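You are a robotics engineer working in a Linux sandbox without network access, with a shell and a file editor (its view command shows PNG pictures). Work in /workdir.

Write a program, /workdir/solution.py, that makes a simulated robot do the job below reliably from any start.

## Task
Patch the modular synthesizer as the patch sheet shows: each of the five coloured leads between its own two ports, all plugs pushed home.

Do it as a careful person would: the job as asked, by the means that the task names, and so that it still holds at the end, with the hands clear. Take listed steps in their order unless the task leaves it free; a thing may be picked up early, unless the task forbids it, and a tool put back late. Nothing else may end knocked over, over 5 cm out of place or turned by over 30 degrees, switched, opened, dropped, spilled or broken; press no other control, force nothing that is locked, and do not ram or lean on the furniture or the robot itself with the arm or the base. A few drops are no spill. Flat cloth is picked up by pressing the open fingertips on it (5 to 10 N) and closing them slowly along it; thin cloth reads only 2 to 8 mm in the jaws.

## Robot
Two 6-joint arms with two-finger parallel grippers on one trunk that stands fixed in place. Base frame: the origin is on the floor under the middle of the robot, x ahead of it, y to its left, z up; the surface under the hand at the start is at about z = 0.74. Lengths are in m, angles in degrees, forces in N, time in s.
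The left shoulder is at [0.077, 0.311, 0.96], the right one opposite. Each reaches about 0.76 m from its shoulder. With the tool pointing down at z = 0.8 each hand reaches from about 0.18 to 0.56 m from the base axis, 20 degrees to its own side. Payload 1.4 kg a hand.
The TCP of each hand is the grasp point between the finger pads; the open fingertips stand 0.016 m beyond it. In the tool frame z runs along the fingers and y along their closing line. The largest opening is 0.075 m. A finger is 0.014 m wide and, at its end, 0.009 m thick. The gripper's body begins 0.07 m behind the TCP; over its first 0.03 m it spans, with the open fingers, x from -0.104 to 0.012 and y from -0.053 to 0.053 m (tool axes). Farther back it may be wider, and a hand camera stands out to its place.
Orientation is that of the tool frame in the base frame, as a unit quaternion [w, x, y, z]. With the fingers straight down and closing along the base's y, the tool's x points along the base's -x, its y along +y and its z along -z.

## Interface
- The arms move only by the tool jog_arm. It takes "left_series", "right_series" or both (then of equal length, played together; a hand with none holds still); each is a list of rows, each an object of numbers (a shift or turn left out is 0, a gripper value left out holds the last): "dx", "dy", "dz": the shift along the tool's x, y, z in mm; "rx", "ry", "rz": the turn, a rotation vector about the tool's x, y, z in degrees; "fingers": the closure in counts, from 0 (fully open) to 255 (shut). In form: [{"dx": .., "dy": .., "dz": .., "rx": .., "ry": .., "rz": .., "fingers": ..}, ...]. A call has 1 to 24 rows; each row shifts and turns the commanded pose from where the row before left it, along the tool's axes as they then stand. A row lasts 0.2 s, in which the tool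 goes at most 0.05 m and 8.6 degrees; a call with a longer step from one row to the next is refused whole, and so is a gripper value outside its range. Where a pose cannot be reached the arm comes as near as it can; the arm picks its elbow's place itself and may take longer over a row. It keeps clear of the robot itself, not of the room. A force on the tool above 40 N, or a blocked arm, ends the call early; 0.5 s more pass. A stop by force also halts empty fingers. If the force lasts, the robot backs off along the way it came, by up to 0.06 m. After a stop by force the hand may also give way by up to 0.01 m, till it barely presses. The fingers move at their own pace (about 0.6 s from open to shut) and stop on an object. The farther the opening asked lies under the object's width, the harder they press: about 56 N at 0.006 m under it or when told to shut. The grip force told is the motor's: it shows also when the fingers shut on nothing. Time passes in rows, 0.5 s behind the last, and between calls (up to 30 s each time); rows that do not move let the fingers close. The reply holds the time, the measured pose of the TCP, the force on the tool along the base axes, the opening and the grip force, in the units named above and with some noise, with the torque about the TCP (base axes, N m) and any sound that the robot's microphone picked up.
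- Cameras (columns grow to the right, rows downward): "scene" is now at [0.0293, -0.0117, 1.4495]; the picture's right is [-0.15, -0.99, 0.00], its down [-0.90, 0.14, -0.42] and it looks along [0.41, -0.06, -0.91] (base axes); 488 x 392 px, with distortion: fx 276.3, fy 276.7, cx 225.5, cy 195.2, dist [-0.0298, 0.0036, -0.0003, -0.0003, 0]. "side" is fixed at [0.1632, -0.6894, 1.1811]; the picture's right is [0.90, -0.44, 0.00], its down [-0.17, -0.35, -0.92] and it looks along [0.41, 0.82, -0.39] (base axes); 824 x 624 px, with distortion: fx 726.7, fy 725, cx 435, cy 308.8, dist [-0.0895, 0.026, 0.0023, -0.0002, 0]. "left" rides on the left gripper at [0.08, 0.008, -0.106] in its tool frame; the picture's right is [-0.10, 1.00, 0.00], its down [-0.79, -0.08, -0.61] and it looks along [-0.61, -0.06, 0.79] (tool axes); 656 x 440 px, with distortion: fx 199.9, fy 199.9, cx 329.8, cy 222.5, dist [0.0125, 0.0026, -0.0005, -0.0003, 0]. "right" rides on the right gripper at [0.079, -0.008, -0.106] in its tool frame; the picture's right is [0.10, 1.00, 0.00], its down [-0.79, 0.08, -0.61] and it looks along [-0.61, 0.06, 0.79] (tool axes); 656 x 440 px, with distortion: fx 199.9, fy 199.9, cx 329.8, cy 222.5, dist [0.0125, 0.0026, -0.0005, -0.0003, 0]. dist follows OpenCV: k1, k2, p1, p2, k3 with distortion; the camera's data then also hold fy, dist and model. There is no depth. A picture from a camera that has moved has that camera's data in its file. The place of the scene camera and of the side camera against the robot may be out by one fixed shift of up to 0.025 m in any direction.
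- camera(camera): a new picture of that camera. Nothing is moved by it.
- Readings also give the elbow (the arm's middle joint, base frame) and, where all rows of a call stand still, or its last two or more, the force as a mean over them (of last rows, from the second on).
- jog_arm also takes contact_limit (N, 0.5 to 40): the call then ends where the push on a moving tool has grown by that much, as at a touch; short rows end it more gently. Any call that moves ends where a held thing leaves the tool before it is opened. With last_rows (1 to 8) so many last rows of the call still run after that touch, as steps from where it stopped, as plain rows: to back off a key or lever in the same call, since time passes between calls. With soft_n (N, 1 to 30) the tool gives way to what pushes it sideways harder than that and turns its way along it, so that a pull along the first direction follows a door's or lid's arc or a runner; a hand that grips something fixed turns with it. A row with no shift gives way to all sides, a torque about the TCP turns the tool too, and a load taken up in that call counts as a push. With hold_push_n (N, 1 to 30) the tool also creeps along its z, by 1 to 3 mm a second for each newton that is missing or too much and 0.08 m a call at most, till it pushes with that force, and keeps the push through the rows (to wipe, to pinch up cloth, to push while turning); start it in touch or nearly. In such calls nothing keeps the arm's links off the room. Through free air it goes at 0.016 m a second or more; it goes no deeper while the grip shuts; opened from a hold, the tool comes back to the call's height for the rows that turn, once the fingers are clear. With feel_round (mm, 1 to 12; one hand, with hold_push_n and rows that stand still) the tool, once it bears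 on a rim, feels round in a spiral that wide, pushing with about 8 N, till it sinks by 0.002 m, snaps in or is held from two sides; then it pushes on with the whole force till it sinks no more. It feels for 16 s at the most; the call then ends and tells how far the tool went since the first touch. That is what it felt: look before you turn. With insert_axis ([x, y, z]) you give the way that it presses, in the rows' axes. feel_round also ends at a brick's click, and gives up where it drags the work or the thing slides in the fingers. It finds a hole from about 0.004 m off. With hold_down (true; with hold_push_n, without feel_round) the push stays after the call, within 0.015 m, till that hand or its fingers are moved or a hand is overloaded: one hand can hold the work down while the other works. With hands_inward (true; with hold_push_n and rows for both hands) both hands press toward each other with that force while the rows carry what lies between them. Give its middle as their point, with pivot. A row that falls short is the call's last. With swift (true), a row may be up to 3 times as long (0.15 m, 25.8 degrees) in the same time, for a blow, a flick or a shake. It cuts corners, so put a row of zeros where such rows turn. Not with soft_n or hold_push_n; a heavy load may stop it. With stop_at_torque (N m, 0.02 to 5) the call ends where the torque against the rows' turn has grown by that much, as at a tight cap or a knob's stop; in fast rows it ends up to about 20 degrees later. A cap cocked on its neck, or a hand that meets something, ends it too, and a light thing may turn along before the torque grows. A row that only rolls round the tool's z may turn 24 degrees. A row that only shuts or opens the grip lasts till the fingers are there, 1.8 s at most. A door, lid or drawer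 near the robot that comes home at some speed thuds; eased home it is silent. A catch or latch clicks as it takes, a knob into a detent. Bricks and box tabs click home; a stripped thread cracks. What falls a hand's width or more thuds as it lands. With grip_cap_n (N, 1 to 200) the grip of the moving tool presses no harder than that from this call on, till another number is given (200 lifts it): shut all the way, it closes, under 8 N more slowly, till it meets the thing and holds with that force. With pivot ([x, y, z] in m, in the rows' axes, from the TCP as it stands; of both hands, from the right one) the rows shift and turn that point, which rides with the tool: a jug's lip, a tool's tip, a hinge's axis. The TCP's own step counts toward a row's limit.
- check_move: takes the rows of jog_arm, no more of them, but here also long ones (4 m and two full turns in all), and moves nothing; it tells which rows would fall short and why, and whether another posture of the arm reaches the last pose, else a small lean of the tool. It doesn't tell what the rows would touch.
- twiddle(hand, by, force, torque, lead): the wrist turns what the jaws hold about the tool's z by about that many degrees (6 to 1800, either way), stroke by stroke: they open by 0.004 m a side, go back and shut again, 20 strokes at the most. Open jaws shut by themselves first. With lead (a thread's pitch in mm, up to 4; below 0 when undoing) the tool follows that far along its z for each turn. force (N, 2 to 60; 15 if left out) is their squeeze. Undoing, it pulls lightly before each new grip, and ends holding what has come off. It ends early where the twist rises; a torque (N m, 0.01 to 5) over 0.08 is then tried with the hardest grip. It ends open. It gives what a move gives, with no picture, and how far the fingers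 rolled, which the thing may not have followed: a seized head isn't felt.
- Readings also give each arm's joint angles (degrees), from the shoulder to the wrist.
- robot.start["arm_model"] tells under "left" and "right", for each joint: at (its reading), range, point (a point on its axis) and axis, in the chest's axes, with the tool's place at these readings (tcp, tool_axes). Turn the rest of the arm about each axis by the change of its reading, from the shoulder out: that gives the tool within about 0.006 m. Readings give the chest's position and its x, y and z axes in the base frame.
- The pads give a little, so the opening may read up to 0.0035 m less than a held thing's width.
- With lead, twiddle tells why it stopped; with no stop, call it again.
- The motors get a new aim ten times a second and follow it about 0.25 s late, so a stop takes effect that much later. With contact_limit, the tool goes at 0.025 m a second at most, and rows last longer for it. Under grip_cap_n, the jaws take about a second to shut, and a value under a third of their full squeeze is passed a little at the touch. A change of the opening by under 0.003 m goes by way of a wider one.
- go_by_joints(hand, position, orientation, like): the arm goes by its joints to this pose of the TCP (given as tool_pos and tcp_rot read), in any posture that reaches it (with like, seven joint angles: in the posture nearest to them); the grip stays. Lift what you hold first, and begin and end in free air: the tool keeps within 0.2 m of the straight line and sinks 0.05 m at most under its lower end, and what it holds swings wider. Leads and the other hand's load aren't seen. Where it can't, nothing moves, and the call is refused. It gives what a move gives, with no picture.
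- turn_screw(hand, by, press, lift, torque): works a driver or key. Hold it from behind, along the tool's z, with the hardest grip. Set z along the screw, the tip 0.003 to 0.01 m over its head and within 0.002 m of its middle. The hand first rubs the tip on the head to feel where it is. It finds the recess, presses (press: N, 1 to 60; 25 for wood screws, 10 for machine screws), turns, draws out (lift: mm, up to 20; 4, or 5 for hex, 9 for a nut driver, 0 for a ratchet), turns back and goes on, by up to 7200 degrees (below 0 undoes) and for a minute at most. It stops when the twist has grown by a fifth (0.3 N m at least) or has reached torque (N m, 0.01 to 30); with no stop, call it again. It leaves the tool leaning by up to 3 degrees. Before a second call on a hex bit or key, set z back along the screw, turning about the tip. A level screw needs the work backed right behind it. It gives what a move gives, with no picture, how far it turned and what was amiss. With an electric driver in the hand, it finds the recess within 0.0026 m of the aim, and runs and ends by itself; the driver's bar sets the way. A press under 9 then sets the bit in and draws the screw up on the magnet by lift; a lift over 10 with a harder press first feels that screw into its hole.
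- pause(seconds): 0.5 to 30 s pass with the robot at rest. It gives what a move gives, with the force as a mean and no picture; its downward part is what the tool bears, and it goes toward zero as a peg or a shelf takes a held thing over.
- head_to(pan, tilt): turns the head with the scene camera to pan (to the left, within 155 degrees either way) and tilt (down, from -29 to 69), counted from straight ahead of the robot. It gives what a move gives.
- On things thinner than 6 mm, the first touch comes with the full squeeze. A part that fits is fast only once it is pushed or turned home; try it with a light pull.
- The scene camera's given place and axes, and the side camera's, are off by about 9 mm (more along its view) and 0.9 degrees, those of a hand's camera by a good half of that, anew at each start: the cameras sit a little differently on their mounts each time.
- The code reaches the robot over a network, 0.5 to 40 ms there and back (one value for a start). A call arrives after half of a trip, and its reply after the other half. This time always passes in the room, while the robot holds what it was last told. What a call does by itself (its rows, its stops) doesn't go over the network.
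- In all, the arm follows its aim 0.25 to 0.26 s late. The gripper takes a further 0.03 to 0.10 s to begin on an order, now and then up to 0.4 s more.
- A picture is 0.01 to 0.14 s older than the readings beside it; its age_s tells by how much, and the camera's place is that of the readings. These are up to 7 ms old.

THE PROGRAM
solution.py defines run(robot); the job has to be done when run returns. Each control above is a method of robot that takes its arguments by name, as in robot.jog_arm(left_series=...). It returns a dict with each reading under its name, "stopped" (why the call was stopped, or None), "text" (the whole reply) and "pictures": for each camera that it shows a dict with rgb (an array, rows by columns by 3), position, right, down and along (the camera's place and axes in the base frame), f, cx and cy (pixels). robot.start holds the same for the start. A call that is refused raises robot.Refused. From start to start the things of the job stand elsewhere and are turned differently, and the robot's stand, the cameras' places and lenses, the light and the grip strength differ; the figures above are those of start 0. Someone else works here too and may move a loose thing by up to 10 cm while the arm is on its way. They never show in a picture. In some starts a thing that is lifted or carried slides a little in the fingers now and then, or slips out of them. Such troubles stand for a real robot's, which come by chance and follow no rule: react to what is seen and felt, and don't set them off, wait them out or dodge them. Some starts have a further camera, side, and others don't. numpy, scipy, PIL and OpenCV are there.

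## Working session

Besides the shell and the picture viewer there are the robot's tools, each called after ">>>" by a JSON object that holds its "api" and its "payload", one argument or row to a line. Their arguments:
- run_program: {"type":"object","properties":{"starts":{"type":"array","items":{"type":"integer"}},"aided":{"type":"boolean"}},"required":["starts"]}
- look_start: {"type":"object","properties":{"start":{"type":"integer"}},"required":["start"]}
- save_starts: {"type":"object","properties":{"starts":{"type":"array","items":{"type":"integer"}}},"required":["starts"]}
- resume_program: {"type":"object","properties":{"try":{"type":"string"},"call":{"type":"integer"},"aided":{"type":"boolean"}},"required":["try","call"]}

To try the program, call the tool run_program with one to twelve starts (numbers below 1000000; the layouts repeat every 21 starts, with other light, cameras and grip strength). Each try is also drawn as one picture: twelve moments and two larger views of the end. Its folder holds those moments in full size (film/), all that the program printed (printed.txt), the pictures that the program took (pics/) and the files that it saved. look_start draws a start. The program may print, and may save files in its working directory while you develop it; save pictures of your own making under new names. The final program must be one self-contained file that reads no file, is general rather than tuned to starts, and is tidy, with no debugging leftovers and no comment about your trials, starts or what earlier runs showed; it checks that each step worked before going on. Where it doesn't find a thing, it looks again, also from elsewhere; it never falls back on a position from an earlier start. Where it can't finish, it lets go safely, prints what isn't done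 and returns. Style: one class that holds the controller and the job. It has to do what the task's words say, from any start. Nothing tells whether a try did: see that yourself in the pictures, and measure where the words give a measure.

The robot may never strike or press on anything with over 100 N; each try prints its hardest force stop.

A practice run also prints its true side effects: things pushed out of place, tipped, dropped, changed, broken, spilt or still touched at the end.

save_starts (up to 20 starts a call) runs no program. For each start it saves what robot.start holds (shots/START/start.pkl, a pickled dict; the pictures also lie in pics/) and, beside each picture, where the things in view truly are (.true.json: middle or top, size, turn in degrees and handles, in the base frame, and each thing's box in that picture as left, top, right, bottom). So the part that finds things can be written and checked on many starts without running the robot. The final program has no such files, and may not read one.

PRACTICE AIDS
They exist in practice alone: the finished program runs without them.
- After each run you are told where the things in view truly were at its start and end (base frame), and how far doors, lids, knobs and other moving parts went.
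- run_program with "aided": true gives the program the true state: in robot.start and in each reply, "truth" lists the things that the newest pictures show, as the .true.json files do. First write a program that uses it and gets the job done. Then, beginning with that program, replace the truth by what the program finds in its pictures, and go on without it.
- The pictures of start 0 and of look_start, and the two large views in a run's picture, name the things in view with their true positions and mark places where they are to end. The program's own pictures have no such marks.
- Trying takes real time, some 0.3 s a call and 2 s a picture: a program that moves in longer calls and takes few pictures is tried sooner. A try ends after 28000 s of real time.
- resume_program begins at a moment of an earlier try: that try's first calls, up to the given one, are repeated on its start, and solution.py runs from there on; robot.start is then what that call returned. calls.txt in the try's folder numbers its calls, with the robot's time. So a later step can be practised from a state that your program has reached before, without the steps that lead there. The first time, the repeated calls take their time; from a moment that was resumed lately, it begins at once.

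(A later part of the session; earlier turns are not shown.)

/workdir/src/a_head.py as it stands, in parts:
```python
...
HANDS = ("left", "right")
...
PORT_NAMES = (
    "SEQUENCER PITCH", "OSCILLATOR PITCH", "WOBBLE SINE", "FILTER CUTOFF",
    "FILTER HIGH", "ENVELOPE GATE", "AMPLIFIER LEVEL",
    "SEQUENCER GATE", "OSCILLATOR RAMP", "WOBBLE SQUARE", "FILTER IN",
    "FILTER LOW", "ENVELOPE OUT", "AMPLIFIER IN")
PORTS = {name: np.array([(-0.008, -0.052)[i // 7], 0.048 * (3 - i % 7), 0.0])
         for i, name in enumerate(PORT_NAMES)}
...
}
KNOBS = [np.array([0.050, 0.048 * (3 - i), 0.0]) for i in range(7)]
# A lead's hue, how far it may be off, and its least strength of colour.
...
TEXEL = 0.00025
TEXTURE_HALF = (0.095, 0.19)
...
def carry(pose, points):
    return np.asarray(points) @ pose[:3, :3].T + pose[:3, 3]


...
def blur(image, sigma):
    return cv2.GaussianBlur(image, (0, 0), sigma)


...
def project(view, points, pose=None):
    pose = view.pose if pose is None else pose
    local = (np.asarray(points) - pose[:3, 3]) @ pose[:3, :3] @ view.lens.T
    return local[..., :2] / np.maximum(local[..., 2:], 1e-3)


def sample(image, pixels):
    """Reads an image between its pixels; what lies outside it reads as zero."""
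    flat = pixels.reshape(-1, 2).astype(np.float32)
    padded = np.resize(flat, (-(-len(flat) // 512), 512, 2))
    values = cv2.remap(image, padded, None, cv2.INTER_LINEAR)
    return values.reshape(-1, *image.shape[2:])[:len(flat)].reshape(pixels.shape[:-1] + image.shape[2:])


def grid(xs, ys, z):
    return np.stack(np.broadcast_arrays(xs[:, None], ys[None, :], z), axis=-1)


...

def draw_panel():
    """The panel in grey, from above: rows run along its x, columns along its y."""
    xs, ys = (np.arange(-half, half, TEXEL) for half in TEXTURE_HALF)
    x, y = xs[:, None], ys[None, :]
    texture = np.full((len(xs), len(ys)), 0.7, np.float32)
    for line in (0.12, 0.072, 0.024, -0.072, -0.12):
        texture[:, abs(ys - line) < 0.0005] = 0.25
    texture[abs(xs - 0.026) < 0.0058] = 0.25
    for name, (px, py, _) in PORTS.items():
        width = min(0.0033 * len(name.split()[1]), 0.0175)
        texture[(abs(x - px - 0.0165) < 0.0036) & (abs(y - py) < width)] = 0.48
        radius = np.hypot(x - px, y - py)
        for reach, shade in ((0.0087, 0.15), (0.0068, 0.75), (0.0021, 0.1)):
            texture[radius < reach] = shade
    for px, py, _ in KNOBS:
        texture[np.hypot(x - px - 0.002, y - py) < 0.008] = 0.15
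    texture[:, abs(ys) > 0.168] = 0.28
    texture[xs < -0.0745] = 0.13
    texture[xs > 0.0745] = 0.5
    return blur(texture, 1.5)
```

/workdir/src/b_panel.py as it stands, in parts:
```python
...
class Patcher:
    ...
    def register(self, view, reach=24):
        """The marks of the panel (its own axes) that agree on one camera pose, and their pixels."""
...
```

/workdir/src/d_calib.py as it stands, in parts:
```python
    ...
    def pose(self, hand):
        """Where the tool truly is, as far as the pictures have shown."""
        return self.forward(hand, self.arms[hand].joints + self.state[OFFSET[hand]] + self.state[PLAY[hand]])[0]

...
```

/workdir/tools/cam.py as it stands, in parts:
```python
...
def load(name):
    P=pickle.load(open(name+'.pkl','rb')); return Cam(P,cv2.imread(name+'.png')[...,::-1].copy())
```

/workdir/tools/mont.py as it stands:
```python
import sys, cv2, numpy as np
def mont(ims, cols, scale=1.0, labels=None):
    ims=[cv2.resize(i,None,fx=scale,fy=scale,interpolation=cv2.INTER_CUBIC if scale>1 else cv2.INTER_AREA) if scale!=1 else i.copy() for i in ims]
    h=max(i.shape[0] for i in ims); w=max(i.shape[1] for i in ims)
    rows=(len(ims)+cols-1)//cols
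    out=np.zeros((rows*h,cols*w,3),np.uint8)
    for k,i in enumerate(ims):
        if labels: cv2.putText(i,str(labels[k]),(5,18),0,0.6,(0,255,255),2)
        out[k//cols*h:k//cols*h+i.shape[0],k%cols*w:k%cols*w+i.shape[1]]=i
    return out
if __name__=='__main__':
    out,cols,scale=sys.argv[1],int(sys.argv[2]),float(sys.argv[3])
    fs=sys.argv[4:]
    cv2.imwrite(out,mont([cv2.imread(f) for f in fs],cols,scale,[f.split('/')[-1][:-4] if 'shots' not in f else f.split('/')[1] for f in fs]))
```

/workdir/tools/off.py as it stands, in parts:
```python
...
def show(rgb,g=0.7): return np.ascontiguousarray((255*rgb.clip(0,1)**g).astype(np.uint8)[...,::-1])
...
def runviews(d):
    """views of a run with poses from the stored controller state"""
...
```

```bash
cd /workdir && cat src/g_fetch.py src/h_insert.py
```

```text
    def find_lying(self, colour):
        """The plugs of a lead that lie flat, each with the view that shows it."""
        table = grid(np.arange(0.16, 0.68, 0.0015), np.arange(-0.48, 0.48, 0.0015), TABLE_Z + PLUG_RADIUS).reshape(-1, 3)
        axes = np.array([heading(angle) for angle in range(0, 360, 8)])
        found = []
        for stance in OVERVIEWS:
            self.move(fingers=OPEN, **{hand: sided(hand, stance) for hand in HANDS})
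            for hand in HANDS:
                view = self.look(hand)
                near = table[np.linalg.norm(table - view.pose[:3, 3], axis=1) < 0.5]
                for score, middle, axis in self.seek_plugs(view, colour, near, axes, lying=True)[:3]:
                    plug, (share,) = self.fit_plug([view], colour, plug_pose(middle, axis),
                                                   [0.0005, 0.002, 0.002, 0.1, 0.01], lying=True)
                    if score > 0.35 and share > 0.3:
                        found.append((score + share, plug, view))
            plugs = []
            for _, plug, view in sorted(found, key=lambda entry: -entry[0]):
                if all(np.linalg.norm(plug[:3, 3] - other[:3, 3]) > 0.012 for other, _ in plugs):
                    plugs.append((plug, view))
            if plugs:
                return plugs[:2]
        raise Setback(f"the {colour} lead is not to be seen")

    def room_for_fingers(self, view, plug):
        """The sideways shift at which the fingers come down best beside a plug, and what is in the way then."""
        along, across = np.arange(-0.05, 0.08, 0.001), np.arange(-0.08, 0.0801, 0.001)
        axis = heading(bearing(plug[:3, 2]))
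        points = carry(frame(plug[:3, 3], turn(Z, bearing(axis))), grid(along, across, -0.002))
        light = np.log(sample(view.rgb, project(view, points)) / view.table + 0.1)
        shade = light.mean(axis=2)
        taken = (np.linalg.norm(light - shade[..., None], axis=2) > 0.17) | (shade > 0.35) | (shade < -0.9)
        local = carry(np.linalg.inv(self.synth), points)
        off_synth = (abs(local[..., :2]) - (0.076, 0.183)).max(axis=2)
        bulky = cv2.morphologyEx((taken & (off_synth > 0.025)).astype(np.uint8), cv2.MORPH_OPEN, np.ones((19, 19)))
        best = (np.inf, 0)
        for shift in np.arange(-0.01, 0.0101, 0.002):
            side = abs(across - shift)
            fingers = np.ix_(abs(along + 0.004) < 0.012, (abs(side - 0.02) < 0.007) & (abs(across) > 0.008))
            cost = (taken[fingers].mean() + 10 * abs(shift) + 4 * bulky[:, side < 0.065].mean()
                    + 3 * (off_synth[np.ix_(along < 0.03, side < 0.033)] < 0).mean())
            best = min(best, (cost, shift))
        return best

    def pick_up(self, colour):
        """Takes one plug of a lead from the table, from above."""
        choices = []
        for plug, view in self.find_lying(colour):
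            crowding = self.room_for_fingers(view, plug)[0]
            for hand in HANDS:
                yaw = bearing(plug[:3, 2])
                if abs(yaw) < 100 and self.reaches(hand, [*plug[:3, 3], yaw, 20]):
                    choices.append((crowding - 0.3 * SIDE[hand] * plug[1, 3], hand, plug))
        if not choices:
            raise Setback(f"the {colour} lead cannot be reached")
        _, hand, plug = min(choices, key=lambda choice: choice[0])
        yaw = bearing(plug[:3, 2])
        over = plug[:2, 3] - 0.01 * plug[:2, 2]
        self.move(**{OTHER[hand]: sided(OTHER[hand], PARK)})
        self.move(fingers=AJAR, **{hand: [[*over, 0.91, yaw, 20], [*over, 0.84, yaw, 20]]})
        view = self.look(hand)
        plug, (share,) = self.refind_plug([view], colour, plug, 0.012, [0.0007, 0.002, 0.002, 0.1, 0.01], lying=True)
        if share < 0.3:
            raise Setback(f"the {colour} plug is no longer where it lay")
        yaw = bearing(plug[:3, 2])
        spot = plug[:3, 3] - 0.004 * heading(yaw) + self.room_for_fingers(view, plug)[1] * heading(yaw + 90)
        self.move(**{hand: [*spot + 0.028 * Z, yaw, 20]})
        self.settle(hand)
        self.move(pace=0.3, **{hand: [*spot + 0.0055 * Z, yaw, 20]})
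        self.grasp(hand, plug)

    def hang_up(self, hand):
        """Lifts a held plug so that the lead's other plug dangles before the robot; tells about where."""
        arm = self.arms[hand]
        x, y, z, yaw, pitch = arm.stance
        if arm.held.slant > 0:
            self.move(pace=0.6, **{hand: [[x, y, max(z, 0.9), yaw, pitch], *sided(hand, LIFT_UPRIGHT)[1:]]})
            return np.array([0.425, -0.02 * SIDE[hand], 0.835])
        self.move(pace=0.6, **{hand: [[x, y, z + 0.05, yaw, pitch], [x - 0.02, y, 1.0, yaw / 2, 50],
                                      [0.40, y, 1.17, -20 * SIDE[hand], 75], sided(hand, LIFT_LYING)]})
        return np.array([0.375, -0.015 * SIDE[hand], 0.85])

    def take_hanging(self, hand, colour, guess):
        """Grasps the dangling plug from the side, so that it stands upright in the leaning hand."""
        side = SIDE[hand]
        yaw = -52 * side
        for patience in range(4):
            views = []
            for bearing_ in (-80 * side, -35 * side):
                self.move(fingers=WIDE, **{hand: [*guess - 0.08 * heading(bearing_) + 0.085 * Z, bearing_, 40]})
                if not views:
                    self.wait(2 + patience)
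                views.append(self.look(hand))
            plug, share = self.find_hanging(views, colour, guess)
            if share < 0.3:
                continue
            guess = plug[:3, 3]
            plug = plug_pose(guess, plug[:3, 2], heading(yaw))
            pitch = self.slant_for(hand, colour) - np.degrees(np.arcsin(-plug[:3, 2] @ heading(yaw))).clip(-4, 4)
            back = self.around(plug[:3, 3] - 0.06 * heading(yaw), yaw, pitch)
            self.move(pace=0.7, **{hand: [back, self.around(plug[:3, 3], yaw, pitch)]})
            near, (share,) = self.refind_plug([self.look(hand)], colour, plug, 0.008, [0.0015, 0.002, 0.002, 0.03, 0.01])
            if share > 0.3 and np.linalg.norm(near[:3, 3] - guess) < 0.004 + 0.002 * patience:
                self.arms[hand].stance = self.around(near[:3, 3], yaw, pitch)
                self.settle(hand)
                return self.grasp(hand, near)
            self.move(**{hand: back})
        raise Setback(f"the dangling {colour} plug was not found at rest")

    def around(self, middle, yaw, pitch):
        """The stance in which the fingers stand round an upright plug."""
        return np.r_[middle - 0.0095 * (heading(yaw) - Z), yaw, pitch]

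    def slant_for(self, hand, colour):
        """The lean at which a hand is to hold its plug; a far port needs more of it."""
        hole = carry(self.synth, PORTS[PATCH[colour][HANDS.index(hand)]])
        for slant in range(SLANT, SLANT + 8, 2):
            if self.reaches(hand, self.around(hole + 0.01 * Z, -32 * SIDE[hand], slant - 2)):
                break
        return slant

    def bring_upright(self, colour):
        """Passes the lead from hand to hand until each hand holds one of its plugs upright."""
        if all(arm.held and arm.held.slant > 0 for arm in self.arms.values()):
            return
        holder = next(hand for hand in HANDS if self.arms[hand].held)
        taker = OTHER[holder]
        if not self.arms[taker].held:
            self.take_hanging(taker, colour, self.hang_up(holder))
        if self.arms[taker].held.slant < 0:
            holder, taker = taker, holder
        if self.arms[holder].held.slant < 0:
            self.move(pace=0.6, **{holder: sided(holder, HAND_DOWN), taker: sided(taker, LIFT_UPRIGHT)})
            self.release(holder, WIDE)
            self.move(**{holder: sided(holder, STAND_BACK)})
            holder, taker = taker, holder
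            self.take_hanging(taker, colour, np.array([0.425, 0.02 * SIDE[taker], 0.835]))
        self.move(pace=0.6, **{holder: sided(holder, SPREAD_HOLDER), taker: sided(taker, SPREAD_TAKER)})

    def inspect(self, colour):
        """Measures how both plugs sit in the fingers, each seen from its own hand and from the other."""
        self.move(pace=0.6, **{hand: sided(hand, INSPECT) for hand in HANDS})
        views = {hand: self.look(hand) for hand in HANDS}
        for hand in HANDS:
            own, other = views[hand], views[OTHER[hand]]
            own.pose, own.clear[:] = self.pose(hand) @ self.mount(hand), 1
            self.hide_fingers(other, hand)
            self.measure_held(hand, colour, [own, other], 0.1)

    def measure_held(self, hand, colour, views, tilt):
        arm = self.arms[hand]
        plug, shares = self.refind_plug(views, colour, self.pose(hand) @ arm.held.pose, 0.008,
                                        [0.03 * tilt + 0.0005, 0.002, 0.002, 0.05, tilt])
        if shares[0] > 0.2:
            arm.held = held_as(np.linalg.inv(self.pose(hand)) @ plug)

    def pin_tip(self, hand):
        return carry(self.pose(hand), self.arms[hand].held.tip)

    def upright(self, hand, point, yaw):
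        """The stance in which the held plug stands upright with its tip at this point."""
        held = self.arms[hand].held
        stance = np.r_[np.zeros(3), yaw, held.slant]
        stance[:3] = point - carry(tool_pose(stance), held.tip)
        return stance

    def bear(self, hand, points, yaw, forces):
        """Leads the pin's tip through these points, bending the soft arm so that it exerts these forces."""
        arm = self.arms[hand]
        last, path = arm.joints, []
        for point, force in zip(*np.broadcast_arrays(np.atleast_2d(points), forces)):
            arm.stance = self.upright(hand, point, yaw)
            joints = self.motor_angles(hand, tool_pose(arm.stance))
            pose, slopes = self.forward(hand, joints)
            torques = slopes.T @ np.r_[force, np.cross(pose[:3, :3] @ arm.held.tip, force)]
            lead = 0.9 * FRICTION_LAG * np.tanh((joints - last) / 0.001)
            path.append(self.forward(hand, joints + lead + torques / JOINT_STIFFNESS)[0])
            last = joints
        return self.play({hand: path})

    def press(self, hand, yaw, force):
        """Bears down on the pin where it is; tells whether the arm kept that force."""
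        return self.bear(hand, self.pin_tip(hand), yaw, -force * Z)

    def find_hole(self, hand, hole, yaw):
        """Sets the pin down lightly and rubs it round in growing circles until it can be pushed in."""
        heights = [0.02, 0.014, 0.009, 0.006, 0.003, 0.0015, 0, -0.0005, -0.001]
        self.bear(hand, hole + np.outer(heights, Z), yaw, np.outer([0] * 7 + [0.5, 1], -LIGHT_PUSH * Z))
        for radius in (0, 0.002, 0.0035, 0.005, 0.0065, 0.008):
            if radius:
                angles = np.arange(0, 400, 30) + 25000 * radius
                self.bear(hand, [hole - 0.001 * Z + radius * heading(angle) for angle in angles], yaw,
                          [LIGHT_PUSH * (0.25 * heading(angle + 90) - Z) for angle in angles])
            self.press(hand, yaw, 8)
            if self.pin_tip(hand)[2] < PANEL_Z - 0.004:
                return True
        self.press(hand, yaw, 0)
        return False

    def push_home(self, hand, yaw):
        """Presses harder step by step until the plug snaps in, then eases off."""
        heard = len(self.sounds)
        for force in (11, 13, 15, 17, 19, 21):
            if not self.press(hand, yaw, force) or "snap" in "".join(self.sounds[heard:]):
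                break
        self.press(hand, yaw, 4)
        self.press(hand, yaw, 0)
        return "snap" in "".join(self.sounds[heard:])

    def regrip(self, hand, hole, yaw, slant):
        """Lets a plug right itself in its port and takes it anew."""
        middle = np.r_[hole[:2], self.pin_tip(hand)[2] + PIN_TIP]
        self.release(hand, LOOSE)
        self.move(**{hand: self.around(middle, yaw, slant)})
        self.settle(hand, 0.001)
        self.grasp(hand, plug_pose(middle, -Z, heading(yaw)))

    def plug_in(self, hand, colour, port):
        """Puts a hand's plug into a port, pushes it home and draws the hand back."""
        yaw, other = -32 * SIDE[hand], OTHER[hand]
        hole = carry(self.synth, PORTS[port])
        route = {hand: [self.upright(hand, hole + height * Z, yaw) for height in (0.07, 0.03)]}
        if self.arms[other].held:
            beside = hole + (-0.02, -0.2 * SIDE[hand], 0.07)
            route[other] = [self.upright(other, beside, -50 * SIDE[other])] * 2
        self.move(pace=0.6, **route)
        for _ in range(3):
            view = self.look(hand)
            self.measure_held(hand, colour, [view], 0.01)
            hole = carry(self.synth, PORTS[port])
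            if self.find_hole(hand, hole, yaw):
                break
            self.move(pace=0.5, **{hand: self.upright(hand, hole + 0.03 * Z, yaw)})
        else:
            raise Setback(f"the {colour} plug did not find {port}")
        for _ in range(3):
            if self.push_home(hand, yaw):
                self.seated[port] = colour
                break
            self.regrip(hand, hole, yaw, self.slant_for(hand, colour))
        self.release(hand)
        self.draw_back(hand)

    def draw_back(self, hand):
        """Takes the open fingers away from a standing plug, level at first."""
        stance = self.arms[hand].stance
        away = np.r_[-heading(stance[3]), 0, 0]
        self.move(pace=0.6, **{hand: [stance + 0.05 * away + (0, 0, 0.005, 0, 0), stance + 0.12 * away + (0, 0, 0.04, 0, 0)]})

    def patch(self, colour):
        if not any(arm.held for arm in self.arms.values()):
            self.pick_up(colour)
        self.bring_upright(colour)
        self.inspect(colour)
        for hand, port in zip(HANDS, PATCH[colour]):
            self.plug_in(hand, colour, port)
```

```bash
cd /workdir && cat tools/devhead.py tools/off.py e9.py mk.sh lg.sh; cat /tmp/t8.py; ls runs | tail -20; nproc; free -g
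```

```text
import pickle
np.set_printoptions(precision=4,suppress=True,linewidth=200)
LOG=open('log.txt','w')
def log(*a): print(*a,file=LOG,flush=True)
class Spy:
    def __init__(s,robot): s.r=robot; s.start=robot.start; s.Refused=robot.Refused; s.calls=0; s.time=0; s.most=2; s.cut=130
    def __getattr__(s,n):
        f=getattr(s.r,n)
        def g(**k):
            r=f(**k); s.calls+=1; s.last=r; s.time=r.get('time',s.time)
            if r.get('stopped'):
                log('  STOP',s.calls,r['stopped'][:150]); s.stops=s.__dict__.get('stops',0)+1
                if s.stops>=s.most: raise SystemError('stops')
            if n!='camera':
              for l in r['text'].split('\n'):
                if l and not l.startswith(('time','left_','right_','chest','head ','stops so','truth','stopped in')) and 'joints allow' not in l: log('  >',s.calls,l[:s.cut])
            return r
        return g
class Dev(Patcher):
    n=0; tag=''; truth=None; synth_true=None
    def picture(s,cam):
        v=Patcher.picture(s,cam); r=s.robot.last; P=dict(r['pictures'][cam]); s.truth=P['truth']=r.get('truth')
        for t in s.truth or []:
            if t['name']=='modular synthesizer': s.synth_true=frame([*t['centre'][:2],PANEL_Z],turn(Z,t['yaw']+90))
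        s.name=f"{s.n:03d}_{cam}_{s.tag or s.robot.calls}"; s.n+=1; P['synth_true']=s.synth_true; P['call']=s.robot.calls; s.P=P
        cv2.imwrite(s.name+'.png',P['rgb'][...,::-1]); s.dump(); return v
    def dump(s):
        P={k:v for k,v in s.P.items() if k!='rgb'}; P['ctl']=s.ctl(); pickle.dump(P,open(s.name+'.pkl','wb'))
    def ctl(s): return {k:v for k,v in s.__dict__.items() if k not in('robot','texture','P','truth')}
    def place_view(s,h,v,*a):
        T0=np.linalg.inv(s.synth)@s.pose(h); v=Patcher.place_view(s,h,v,*a); t=twist_between(T0,np.linalg.inv(s.synth)@s.pose(h))
        log('  look',s.name,len(v.marks.points) if v.marks else None,round(float(getattr(v,'surprise',-1)),1),(t[:3]*1000).round(1)); s.dump(); return v
    def plugs(s,col):
        M=s.synth@np.linalg.inv(s.synth_true) if s.synth_true is not None else np.eye(4); out=[]
        for t in s.truth:
            if t['name']==col+' plug':
                a=np.radians(t['tilt']); out.append((carry(M,t['centre']),M[:3,:3]@(heading(t['yaw']+90)*np.sin(a)-Z*np.cos(a))))
        return out
    def snap(s,cam,tag):
        s.tag=tag
        try: v=s.look(cam) if cam in HANDS else s.picture(cam)
        except s.robot.Refused: v=None
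        s.tag=''; return v
    def mark(s,tag): log('==',tag,'call',s.robot.calls,'t',s.robot.time,[(h,s.arms[h].width,s.arms[h].force) for h in HANDS]); pickle.dump(s.ctl(),open(f'ctl_{s.robot.calls}.pkl','wb'))
    def settle(s,h,*a):
        e=lambda: ((s.pose(h)[:3,3]-s.arms[h].stance[:3])*1000).round(1); a0=e(); c=s.robot.calls; Patcher.settle(s,h,*a); log('  settle',h,a0,'->',e(),s.robot.calls-c)
    def err(s,col,P,ref=None):
        pl=s.plugs(col) if s.truth else []
        if not pl or P is None: return '-'
        c,a=min(pl,key=lambda p:np.linalg.norm(p[0]-P[:3,3])); f=heading(bearing(P[:3,0] if abs(P[2,2])>.6 else P[:3,2]))
        return f"{((P[:3,3]-c)*1000@np.c_[f,np.cross(Z,f),Z]).round(1)} tilt {np.degrees(np.arccos(-P[2,2])):.0f}/{np.degrees(np.arccos(-a[2])):.0f}"
    def find_lying(s,col):
        s.tag='overview'; r=Patcher.find_lying(s,col); s.tag=''; log('lying',[s.err(col,p) for p,v in r],[np.round(s.room_for_fingers(v,p),3).tolist() for p,v in r]); return r
    def refind_plug(s,views,col,guess,*a,**k):
        P,q=Patcher.refind_plug(s,views,col,guess,*a,**k); log('refind',s.name,q.round(2),'moved',round(1000*np.linalg.norm(P[:3,3]-guess[:3,3]),1),'err',s.err(col,P)); return P,q
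    def find_hanging(s,views,col,guess):
        P,q=Patcher.find_hanging(s,views,col,guess); log('hanging',s.name,round(float(q),2),None if P is None else ((P[:3,3]-guess)*1000).round(),'err',s.err(col,P)); return P,q
    def grasp(s,h,P):
        Patcher.grasp(s,h,P); a=s.arms[h]; log('grasp',h,a.width,(a.held.pose[:3,3]*1000).round(1),round(a.held.slant,1)); s.mark('grasp')
    def measure_held(s,h,*a):
        Patcher.measure_held(s,h,*a); a=s.arms[h]; log('held',h,(a.held.pose[:3,3]*1000).round(1),round(a.held.slant,1))
    def press(s,h,yaw,F):
        r=Patcher.press(s,h,yaw,F); log('  press',F,((s.pin_tip(h)-s.hole)*1000@turn(Z,yaw)).round(1)); return r
    def find_hole(s,h,hole,yaw):
        s.hole=hole; c=s.robot.calls; r=Patcher.find_hole(s,h,hole,yaw); log('hole',h,r,(s.robot.calls-c)//2); return r
    def plug_in(s,h,col,port):
        s.mark('plug_in '+h); Patcher.plug_in(s,h,col,port); s.mark('plugged '+h)
    def mark(s,tag): log('==',tag,s.robot.calls,s.robot.time); pickle.dump(s.ctl(),open(f'ctl_{s.robot.calls}.pkl','wb'))
def resume(robot,path):
    s=Dev.__new__(Dev); s.__dict__.update(pickle.load(open('/workdir/runs/'+path,'rb'))); s.robot=Spy(robot); s.texture=draw_panel(); s.n=100
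    s.robot.calls=int(path.split('_')[-1][:-4]); return s
import sys,glob,pickle,json,time,numpy as np,cv2
sys.path.insert(0,'/workdir/tools')
from mont import mont
np.set_printoptions(precision=4,suppress=True,linewidth=200)
exec(''.join(open(f).read() for f in sorted(glob.glob('/workdir/src/[a-y]_*.py'))))
def loadv(name):
    P=pickle.load(open(name+'.pkl','rb')); P['rgb']=cv2.imread(name+'.png')[...,::-1].copy(); v=make_view(P); v.P=P; return v
def bare():
    s=Patcher.__new__(Patcher); s.texture=draw_panel(); return s
def show(rgb,g=0.7): return np.ascontiguousarray((255*rgb.clip(0,1)**g).astype(np.uint8)[...,::-1])
def fmt(t): return f"{(t[:3]*1000).round(1)} {np.degrees(t[3:]).round(2)}"
class Rb: pass
def fresh(start):
    r=Rb(); r.start=pickle.load(open(f'/workdir/shots/{start}/start.pkl','rb')); return Patcher(r)
def runviews(d):
    """views of a run with poses from the stored controller state"""
    out=[]; tb={}
    for f in sorted(glob.glob(d+'/[0-9]*.pkl')):
        v=loadv(f[:-4]); v.name=f.split('/')[-1][:-4]; v.cam=v.name.split('_')[1]; s=bare(); s.__dict__.update(v.P['ctl']); v.s=s
        if v.cam in HANDS:
            v.pose=s.pose(v.cam)@s.mount(v.cam)
            if v.cam not in tb: tb[v.cam]=s.table_colour(v)
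            v.marks=None
            v.table=tb[v.cam]
        out.append(v)
    return out
def truth(v,col):
    st=v.P['synth_true']; M=v.s.synth@np.linalg.inv(st) if st is not None else np.eye(4)
    return [(carry(M,t['centre']),M[:3,:3]@heading(t['yaw']+90),t['tilt']) for t in v.P['truth'] or [] if t['name']==col+' plug']
def crop(v,plug,agree=None,edges=None,r=36,z=4):
    px,n=outline(v,plug[:3,3],plug[:3,2]); c=np.round(project(v,plug[:3,3])).astype(int)
    im=cv2.copyMakeBorder(show(v.rgb),200,200,200,200,0)[c[1]+200-r-12:c[1]+200+r+12,c[0]+200-r:c[0]+200+r]
    if im.shape[:2]!=(2*r+24,2*r): return np.zeros(((2*r+24)*z,2*r*z,3),np.uint8)
    im=cv2.resize(im,None,fx=z,fy=z,interpolation=cv2.INTER_CUBIC)
    for k,p in enumerate(px):
        q=((p-c+(r,r+12)+.5)*z-.5).round().astype(int); cv2.circle(im,tuple(map(int,q)),1,(0,255,0) if agree is None or agree[k]>.25 else (255,0,255),-1)
    return im[::-1,::-1].copy()
def run(robot):
    import os
    s=Dev(Spy(robot)); s.prepare(); s.mark('prepared'); s.snap('scene','all')
    k=int(os.getcwd().split('start')[-1])%5 if 'start' in os.getcwd() else 0
    col=list(PATCH)[k]; log(col); db=s.draw_back
    def draw_back(h):
        s.snap('side','open'); db(h); s.snap('side','back')
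    Dev.draw_back=lambda s,h: draw_back(h)
    s.patch(col); s.snap('scene','end')
cd /workdir; cat src/[a-y]_*.py tools/devhead.py $1 > solution.py; python -m py_compile solution.py
for d in /workdir/runs/$1*; do echo "# $(basename $d)"; grep -v "${2:-look\|settle\|press\|==}" $d/log.txt | sed 's/, array([^)]*)//g; s/ t [0-9.]*//; s/out of reach, approached as far as the arm can://; s/np.float64//g; s/\[ /[/g' | cut -c1-${4:-120} | tr '\n' '|' | tr -s ' ' | cut -c1-${3:-1800}; echo; tail -1 $d/printed.txt | cut -c1-200; done
exec(open('/workdir/tools/off.py').read())
ims=[]; s=bare(); col='white'
for run in ('029_start13','029_start8'):
  V=runviews('runs/'+run)
  for v in V[11:]:
    if v.cam not in HANDS: continue
    st=stance_of(v.s.pose(v.cam))
    if abs(st[4]-40)>3: continue
    tr=min(truth(v,col),key=lambda p:p[0][2])[0]; guess=tr+[.005,.008,-.004]
    steps = np.arange(-0.06, 0.06, 0.0012); sight = heading(bearing(guess - v.pose[:3, 3]))
    sheet = carry(plug_pose(guess, -Z, sight), grid(steps, steps, 0.0).reshape(-1, 3)[:, ::-1])
    m=s.seek_plugs(v,col,np.vstack([sheet + d * sight for d in (-0.03, 0, 0.03)]),np.array([turn(sight, a) @ -Z for a in range(-18, 19, 6)]))
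    print(run,v.name,[(round(float(x[0]),2),round(float(np.linalg.norm(np.cross(x[1]-tr,unit(tr-v.pose[:3,3])))*1000))) for x in m])
    ims.append(crop(v,plug_pose(tr,-Z,X),z=3)); 
cv2.imwrite('v/a.png',mont(ims,7))
022_start2
022_start3
022_start4
022_start8
023_start3
024_start0
024_start1
024_start2
024_start3
024_start4
025_start1
026_start1
027_start1
028_start1
029_start13
029_start5
029_start6
029_start7
029_start8
029_start9
2
               total        used        free      shared  buff/cache   available
Mem:               3           0           3           0           0           3
Swap:              0           0           0
```

```bash
cd /workdir && ls runs/029_start6 | head -80; cat runs/029_start6/calls.txt | tail -3; sh lg.sh 029_start5 "settle\|press" 2500
```

```text
000_scene_4.pkl
000_scene_4.png
001_left_6.pkl
001_left_6.png
002_right_7.pkl
002_right_7.png
003_left_9.pkl
003_left_9.png
004_right_10.pkl
004_right_10.png
005_left_12.pkl
005_left_12.png
006_right_13.pkl
006_right_13.png
007_scene_all.pkl
007_scene_all.png
008_left_overview.pkl
008_left_overview.png
009_right_overview.pkl
009_right_overview.png
010_right_20.pkl
010_right_20.png
011_left_29.pkl
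011_left_29.png
012_left_31.pkl
012_left_31.png
013_left_33.pkl
013_left_33.png
014_right_42.pkl
014_right_42.png
015_right_44.pkl
015_right_44.png
016_right_47.pkl
016_right_47.png
017_right_49.pkl
017_right_49.png
018_right_51.pkl
018_right_51.png
019_left_58.pkl
019_left_58.png
020_right_59.pkl
020_right_59.png
021_left_61.pkl
021_left_61.png
022_side_open.pkl
022_side_open.png
023_side_back.pkl
023_side_back.png
024_right_73.pkl
024_right_73.png
025_side_open.pkl
025_side_open.png
026_side_back.pkl
026_side_back.png
027_scene_end.pkl
027_scene_end.png
calls.txt
ctl_13.pkl
ctl_24.pkl
ctl_35.pkl
ctl_55.pkl
ctl_59.pkl
ctl_71.pkl
ctl_83.pkl
ctl_91.pkl
film
film.png
log.txt
pics
printed.txt
solution.py
90 122.6 s jog_arm
91 122.6 s camera
92 122.7 s camera
# 029_start5
 look 001_left_6 18 5.6 [7.5 23.4 7.9]| look 002_right_7 17 3.3 [6.1 9.1 1.3]| look 003_left_9 14 9.5 [2.3 8.4 -9.4]| look 004_right_10 14 2.7 [-2.8 0.2 -3.3]| look 005_left_12 14 7.8 [3.3 3.3 1.1]| look 006_right_13 14 1.8 [1.3 -3.4 1. ]|== prepared 13 13.5|red| look 008_left_overview 10 11.2 [3.2 3.1 0.4]| look 009_right_overview 10 9.6 [2.5 -2.3 -0.8]|lying ['[8.2 2. -0.5] tilt 90/90', '[7.7 1.6 -0.5] tilt 90/90'] [[0.0, 0.0], [0.0, 0.0]]| look 010_right_20 8 3.0 [1.5 -1.7 0. ]|refind 010_right_20 [0.61] moved 0.2 err [8.3 2.1 -0.4] tilt 90/90|grasp right 0.0097 [0.6 -0. 10.6] -70.0|== grasp 25 31.5| look 011_left_30 12 2.9 [-1.6 0.5 -2.1]| look 012_left_32 14 5.7 [0.6 2.2 -3.2]|hanging 012_left_32 0.43 [-9. -23. 8.] err [0.4 -0.8 -0.3] tilt 5/3| look 013_left_34 12 8.7 [0.3 1. -3.6]|refind 013_left_34 [0.72] moved 0.9 err [1.3 0. -0.6] tilt 4/3|grasp left 0.0097 [1.9 -0. 13.5] 59.7|== grasp 36 52.9| look 014_right_43 12 2.2 [-1.6 -0.2 0.4]| look 015_right_45 13 1.5 [-0.9 -1.4 -1.4]|hanging 015_right_45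 0.0 None err -| look 016_right_48 18 7.0 [-2.4 1. 1.3]| look 017_right_50 12 2.0 [-0.8 -0.9 -1.2]|hanging 017_right_50 0.55 [-6. -5. -0.] err [-0.3 -0. 0.9] tilt 5/4| look 018_right_52 12 4.9 [-1.6 -2.2 -0.7]|refind 018_right_52 [0.54] moved 2.2 err [-0.8 0.5 0.2] tilt 5/4|grasp right 0.0092 [5.2 -0. 11.7] 59.4|== grasp 54 89.5| look 019_left_57 14 1.6 [-0.7 0.1 -0.8]| look 020_right_58 14 2.1 [-0.9 -0.7 -0.5]|refind 020_right_58 [0.56 0.3 ] moved 1.0 err [-0.5 -1.7 0.6] tilt 2/2|held left [1.7 -0.2 12.5] 60.9|refind 020_right_58 [0.47 0.32] moved 2.1 err [-0.8 -0.1 0.4] tilt 1/1|held right [3.2 0.2 12.4] 58.4|== plug_in left 58 94.0| look 021_left_60 14 5.3 [-0.7 -3.6 0.3]|refind 021_left_60 [0.57] moved 0.1 err [-1.3 -0.3 0.5] tilt 0/1|held left [1.7 -0.2 12.6] 60.9|hole left True 1| > 64 heard: snap|== plugged left 70 108.8|== plug_in right 70 108.8| look 024_right_72 None -1.0 [0. 0. 0.]|refind 024_right_72 [0.64] moved 0.3 err [1.5 2.8 7.8] tilt 0/2|held right [3.5 0.2 12.6] 58.5|hole right False 6| look 025_right_87 None -1.0 [0. 0. 0.]|refind 025_right_87 [0.58] moved 0.1 err [2. 2.3 8.8] tilt 1/2|held right [3.6 0.3 12.5] 58.6|hole right False 6| look 026_right_102 None -1.0 [0. 0. 0.]|refind 026_right_102 [0.52] moved 0.5 err [1.3 1.3 8.6] tilt 1/1|held right [4.1 0.2 12.2] 58.6|hole right False 6|

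NameError: name 'Setback' is not defined
```

```bash
cd /workdir && python -c "
import cv2,numpy as np
a=[cv2.imread('runs/029_start5/'+n+'.png') for n in ('021_left_60','024_right_72')]+[cv2.imread('runs/029_start6/'+n+'.png') for n in ('021_left_61','024_right_73')]
a=[(255*(x/255.)**.7).astype('uint8') for x in a]
cv2.imwrite('v/a.png',np.vstack([np.hstack(a[:2]),np.hstack(a[2:])]))"
```

```text
(no output)
```

View /workdir/v/a.png

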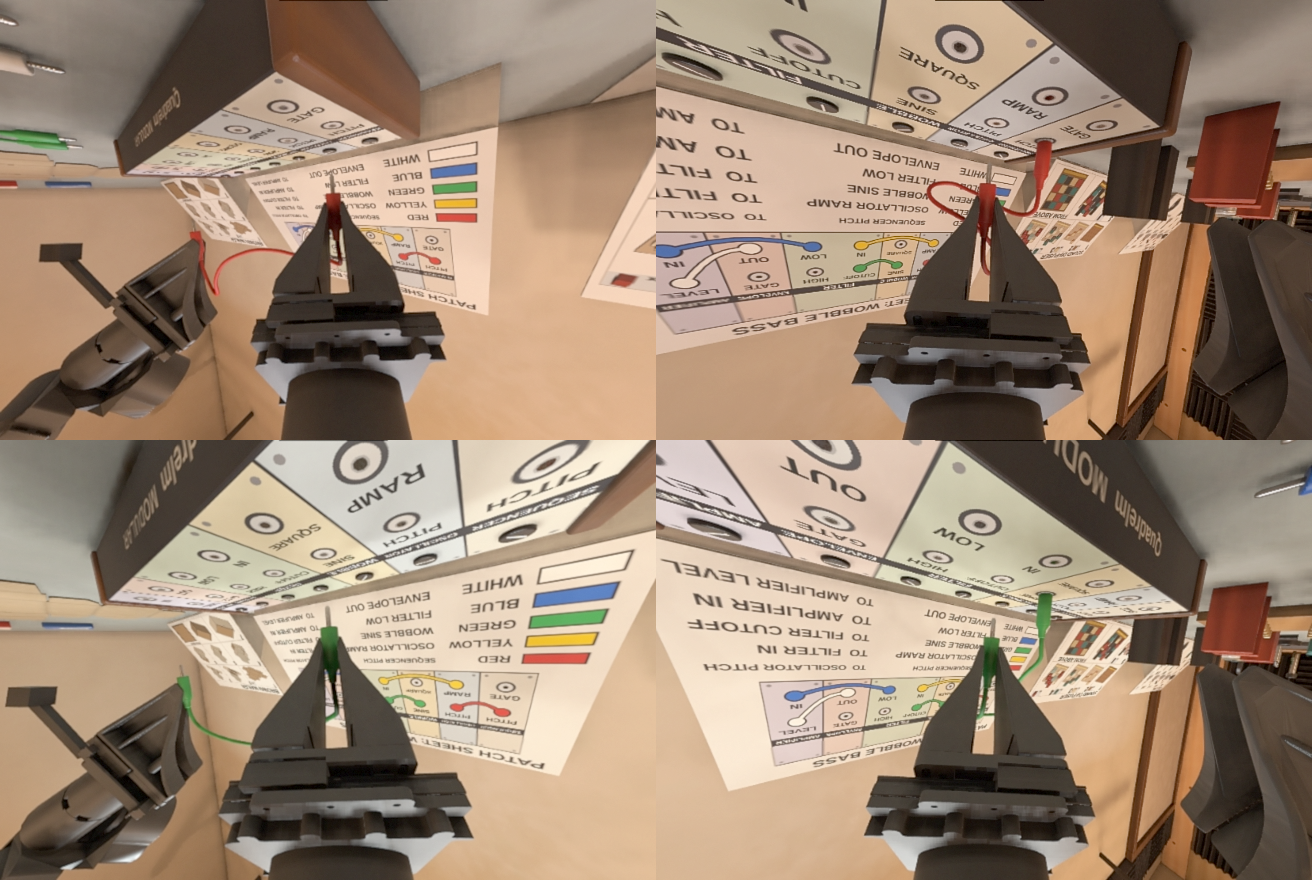

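```bash
cd /workdir && cat > /tmp/o1.py <<'E'
exec(open('/workdir/tools/off.py').read())
xs,ys=np.arange(-0.095,0.095,TEXEL),np.arange(-0.19,0.19,TEXEL); G=grid(xs,ys,0.0)
acc=np.zeros(G.shape); W=np.zeros(G.shape[:2]); n=0
for run in sorted(glob.glob('runs/029*')+glob.glob('runs/024*')):
  for v in runviews(run):
    if v.cam not in HANDS or not .83<v.pose[2,3]<1.0: continue
    s=v.s
    if s.__dict__.get('seated'): continue
    m=s.register(v,10)
    if not m or len(m.points)<10: continue
    P=carry(s.synth,G); px=project(v,P,m.pose); im=sample(v.rgb,px)
    ins=(px>3).all(-1)&(px<np.array(v.grey.shape[::-1])-4).all(-1)
    res=np.linalg.norm(np.gradient(px,axis=0),axis=-1)*np.linalg.norm(np.gradient(px,axis=1),axis=-1)
    d0=np.gradient(px,axis=0); d1=np.gradient(px,axis=1); J=np.stack([d0,d1],-1); sv=abs(np.linalg.det(J))/np.sqrt((J**2).sum((-1,-2)))
    w=ins*sv**5*(im.mean(2)>0)
    ref=np.median(im[ins&(abs(G[...,0])<.07)&(abs(G[...,1])<.16)],axis=0)
    acc+=w[...,None]*im/ref.mean()*.7; W+=w; n+=1
T=acc/(W[...,None]+1e-30); np.save('/tmp/ortho.npy',T); print(n)
cv2.imwrite('v/a.png',np.vstack([show(T,1)[::-1,::-1]]))
E
time python /tmp/o1.py
```

```text
125
real	5m38.087s
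user	5m32.112s
sys	0m5.145s
```

View /workdir/v/a.png

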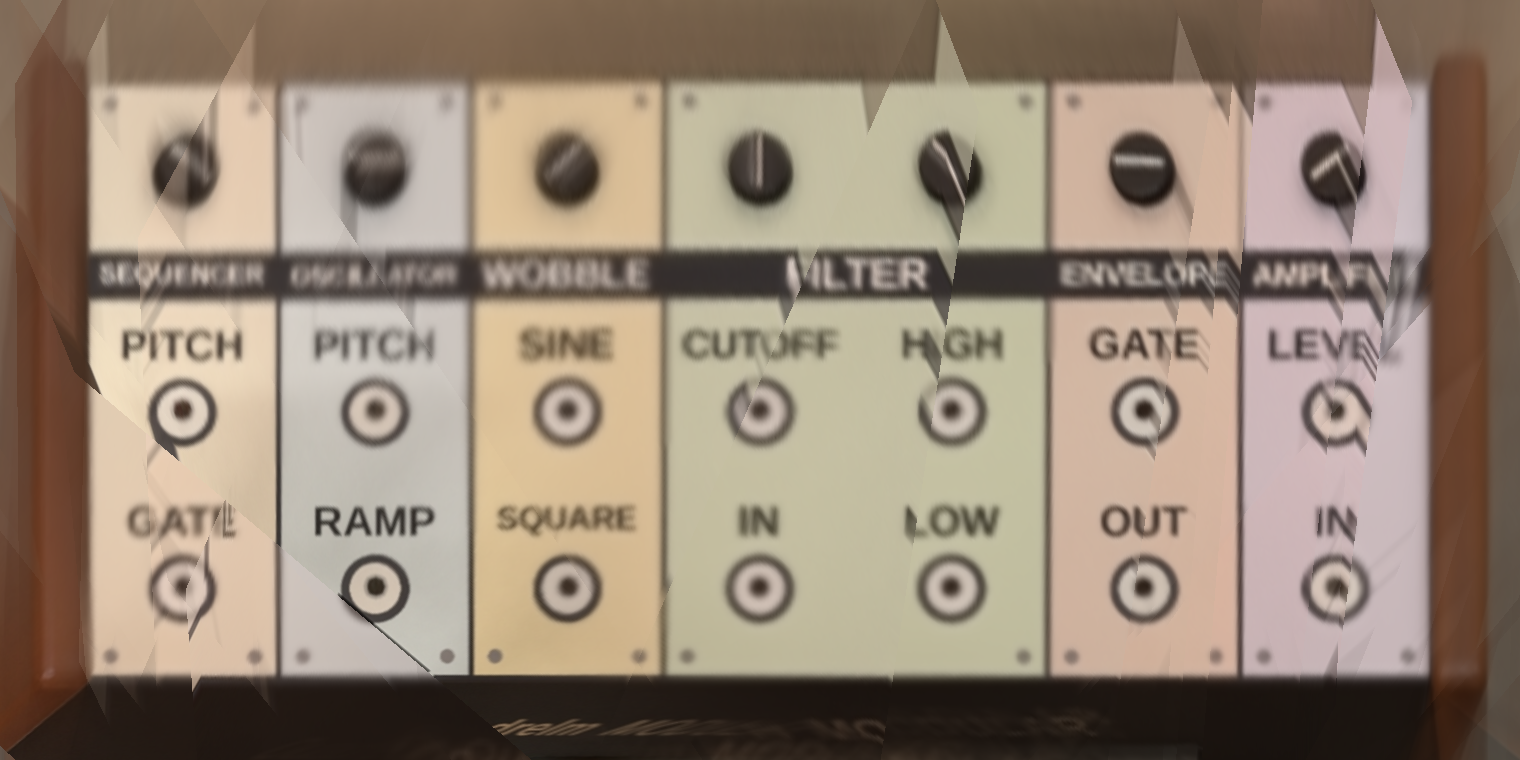

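```bash
cd /workdir && python - <<'E'
import re
s=open('src/a_head.py').read()
i=s.index('def draw_panel():')
s=s[:i]+'''def draw_word(texture, word, middle, size, shade):
    ink = cv2.putText(np.zeros((100, 600), np.uint8), word, (10, 70), cv2.FONT_HERSHEY_SIMPLEX, 2, 255, 9)
    left, top, width, height = cv2.boundingRect(ink)
    row, column = np.round((np.array(middle) - np.divide(size, 2) + TEXTURE_HALF) / TEXEL).astype(int)
    rows, columns = np.round(np.divide(size, TEXEL)).astype(int)
    ink = cv2.resize(ink[top:top + height, left:left + width], (columns, rows), interpolation=cv2.INTER_AREA)
    patch = texture[row:row + rows, column:column + columns]
    patch += (shade - patch) * ink[::-1, ::-1] / 255


def draw_panel():
    """The panel in grey, from above: rows run along its x, columns along its y."""
    xs, ys = (np.arange(-half, half, TEXEL) + TEXEL / 2 for half in TEXTURE_HALF)
    x, y = xs[:, None], ys[None, :]
    texture = np.full((len(xs), len(ys)), 0.7, np.float32)
    for line in DIVIDERS:
        texture[:, abs(ys - line) < 0.0005] = 0.25
        texture[np.hypot(abs(x) - 0.069, abs(y - line) - 0.006) < 0.0018] = 0.42
    texture[abs(xs - 0.026) < 0.0058] = 0.2
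    for word, (left, right) in zip(MODULES, zip(DIVIDERS, DIVIDERS[1:])):
        draw_word(texture, word, (0.0262, (left + right) / 2), np.divide(WORD_SIZES[word], 1000), 0.7)
    for name, (px, py, _) in PORTS.items():
        word = name.split()[1]
        draw_word(texture, word, (px + 0.0165, py), np.divide(WORD_SIZES[word], 1000), 0.15)
        for radius, shade in ((0.0087, 0.15), (0.0068, 0.75), (0.0021, 0.1)):
            texture[np.hypot(x - px, y - py) < radius] = shade
    for px, py, _ in KNOBS:
        texture[np.hypot(x - px - 0.002, y - py) < 0.008] = 0.15
    texture[:, abs(ys) > 0.168] = 0.28
    texture[xs < -0.074] = 0.13
    texture[xs > 0.074] = 0.5
    return blur(texture, 1.0)
'''
s=s.replace('''KNOBS = [''','''MODULES = tuple(dict.fromkeys(name.split()[0] for name in PORT_NAMES))
DIVIDERS = (0.168, 0.12, 0.072, 0.024, -0.072, -0.12, -0.168)
WORD_SIZES = {
    "PITCH": (7.4, 30), "SINE": (7.4, 23.3), "CUTOFF": (7.4, 38.7), "HIGH": (7.4, 24.8), "GATE": (7.4, 27),
    "LEVEL": (7.4, 32.3), "RAMP": (7.4, 30), "SQUARE": (6.2, 34.5), "IN": (7.4, 9.5), "LOW": (7.4, 23),
    "OUT": (7.4, 21.3), "SEQUENCER": (5, 41), "OSCILLATOR": (5, 41.5), "WOBBLE": (6.8, 41.5),
    "FILTER": (7.4, 35), "ENVELOPE": (5.6, 41.5), "AMPLIFIER": (5.6, 41.5)}
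KNOBS = [''')
open('src/a_head.py','w').write(s)
E
cat > /tmp/o2.py <<'E'
exec(open('/workdir/tools/off.py').read())
print(cv2.__version__)
T=np.load('/tmp/ortho.npy').mean(2); D=draw_panel()
cv2.imwrite('v/a.png',show(np.dstack([T,D,D]),1)[::-1,::-1])
E
python /tmp/o2.py
```

```text
4.12.0
```

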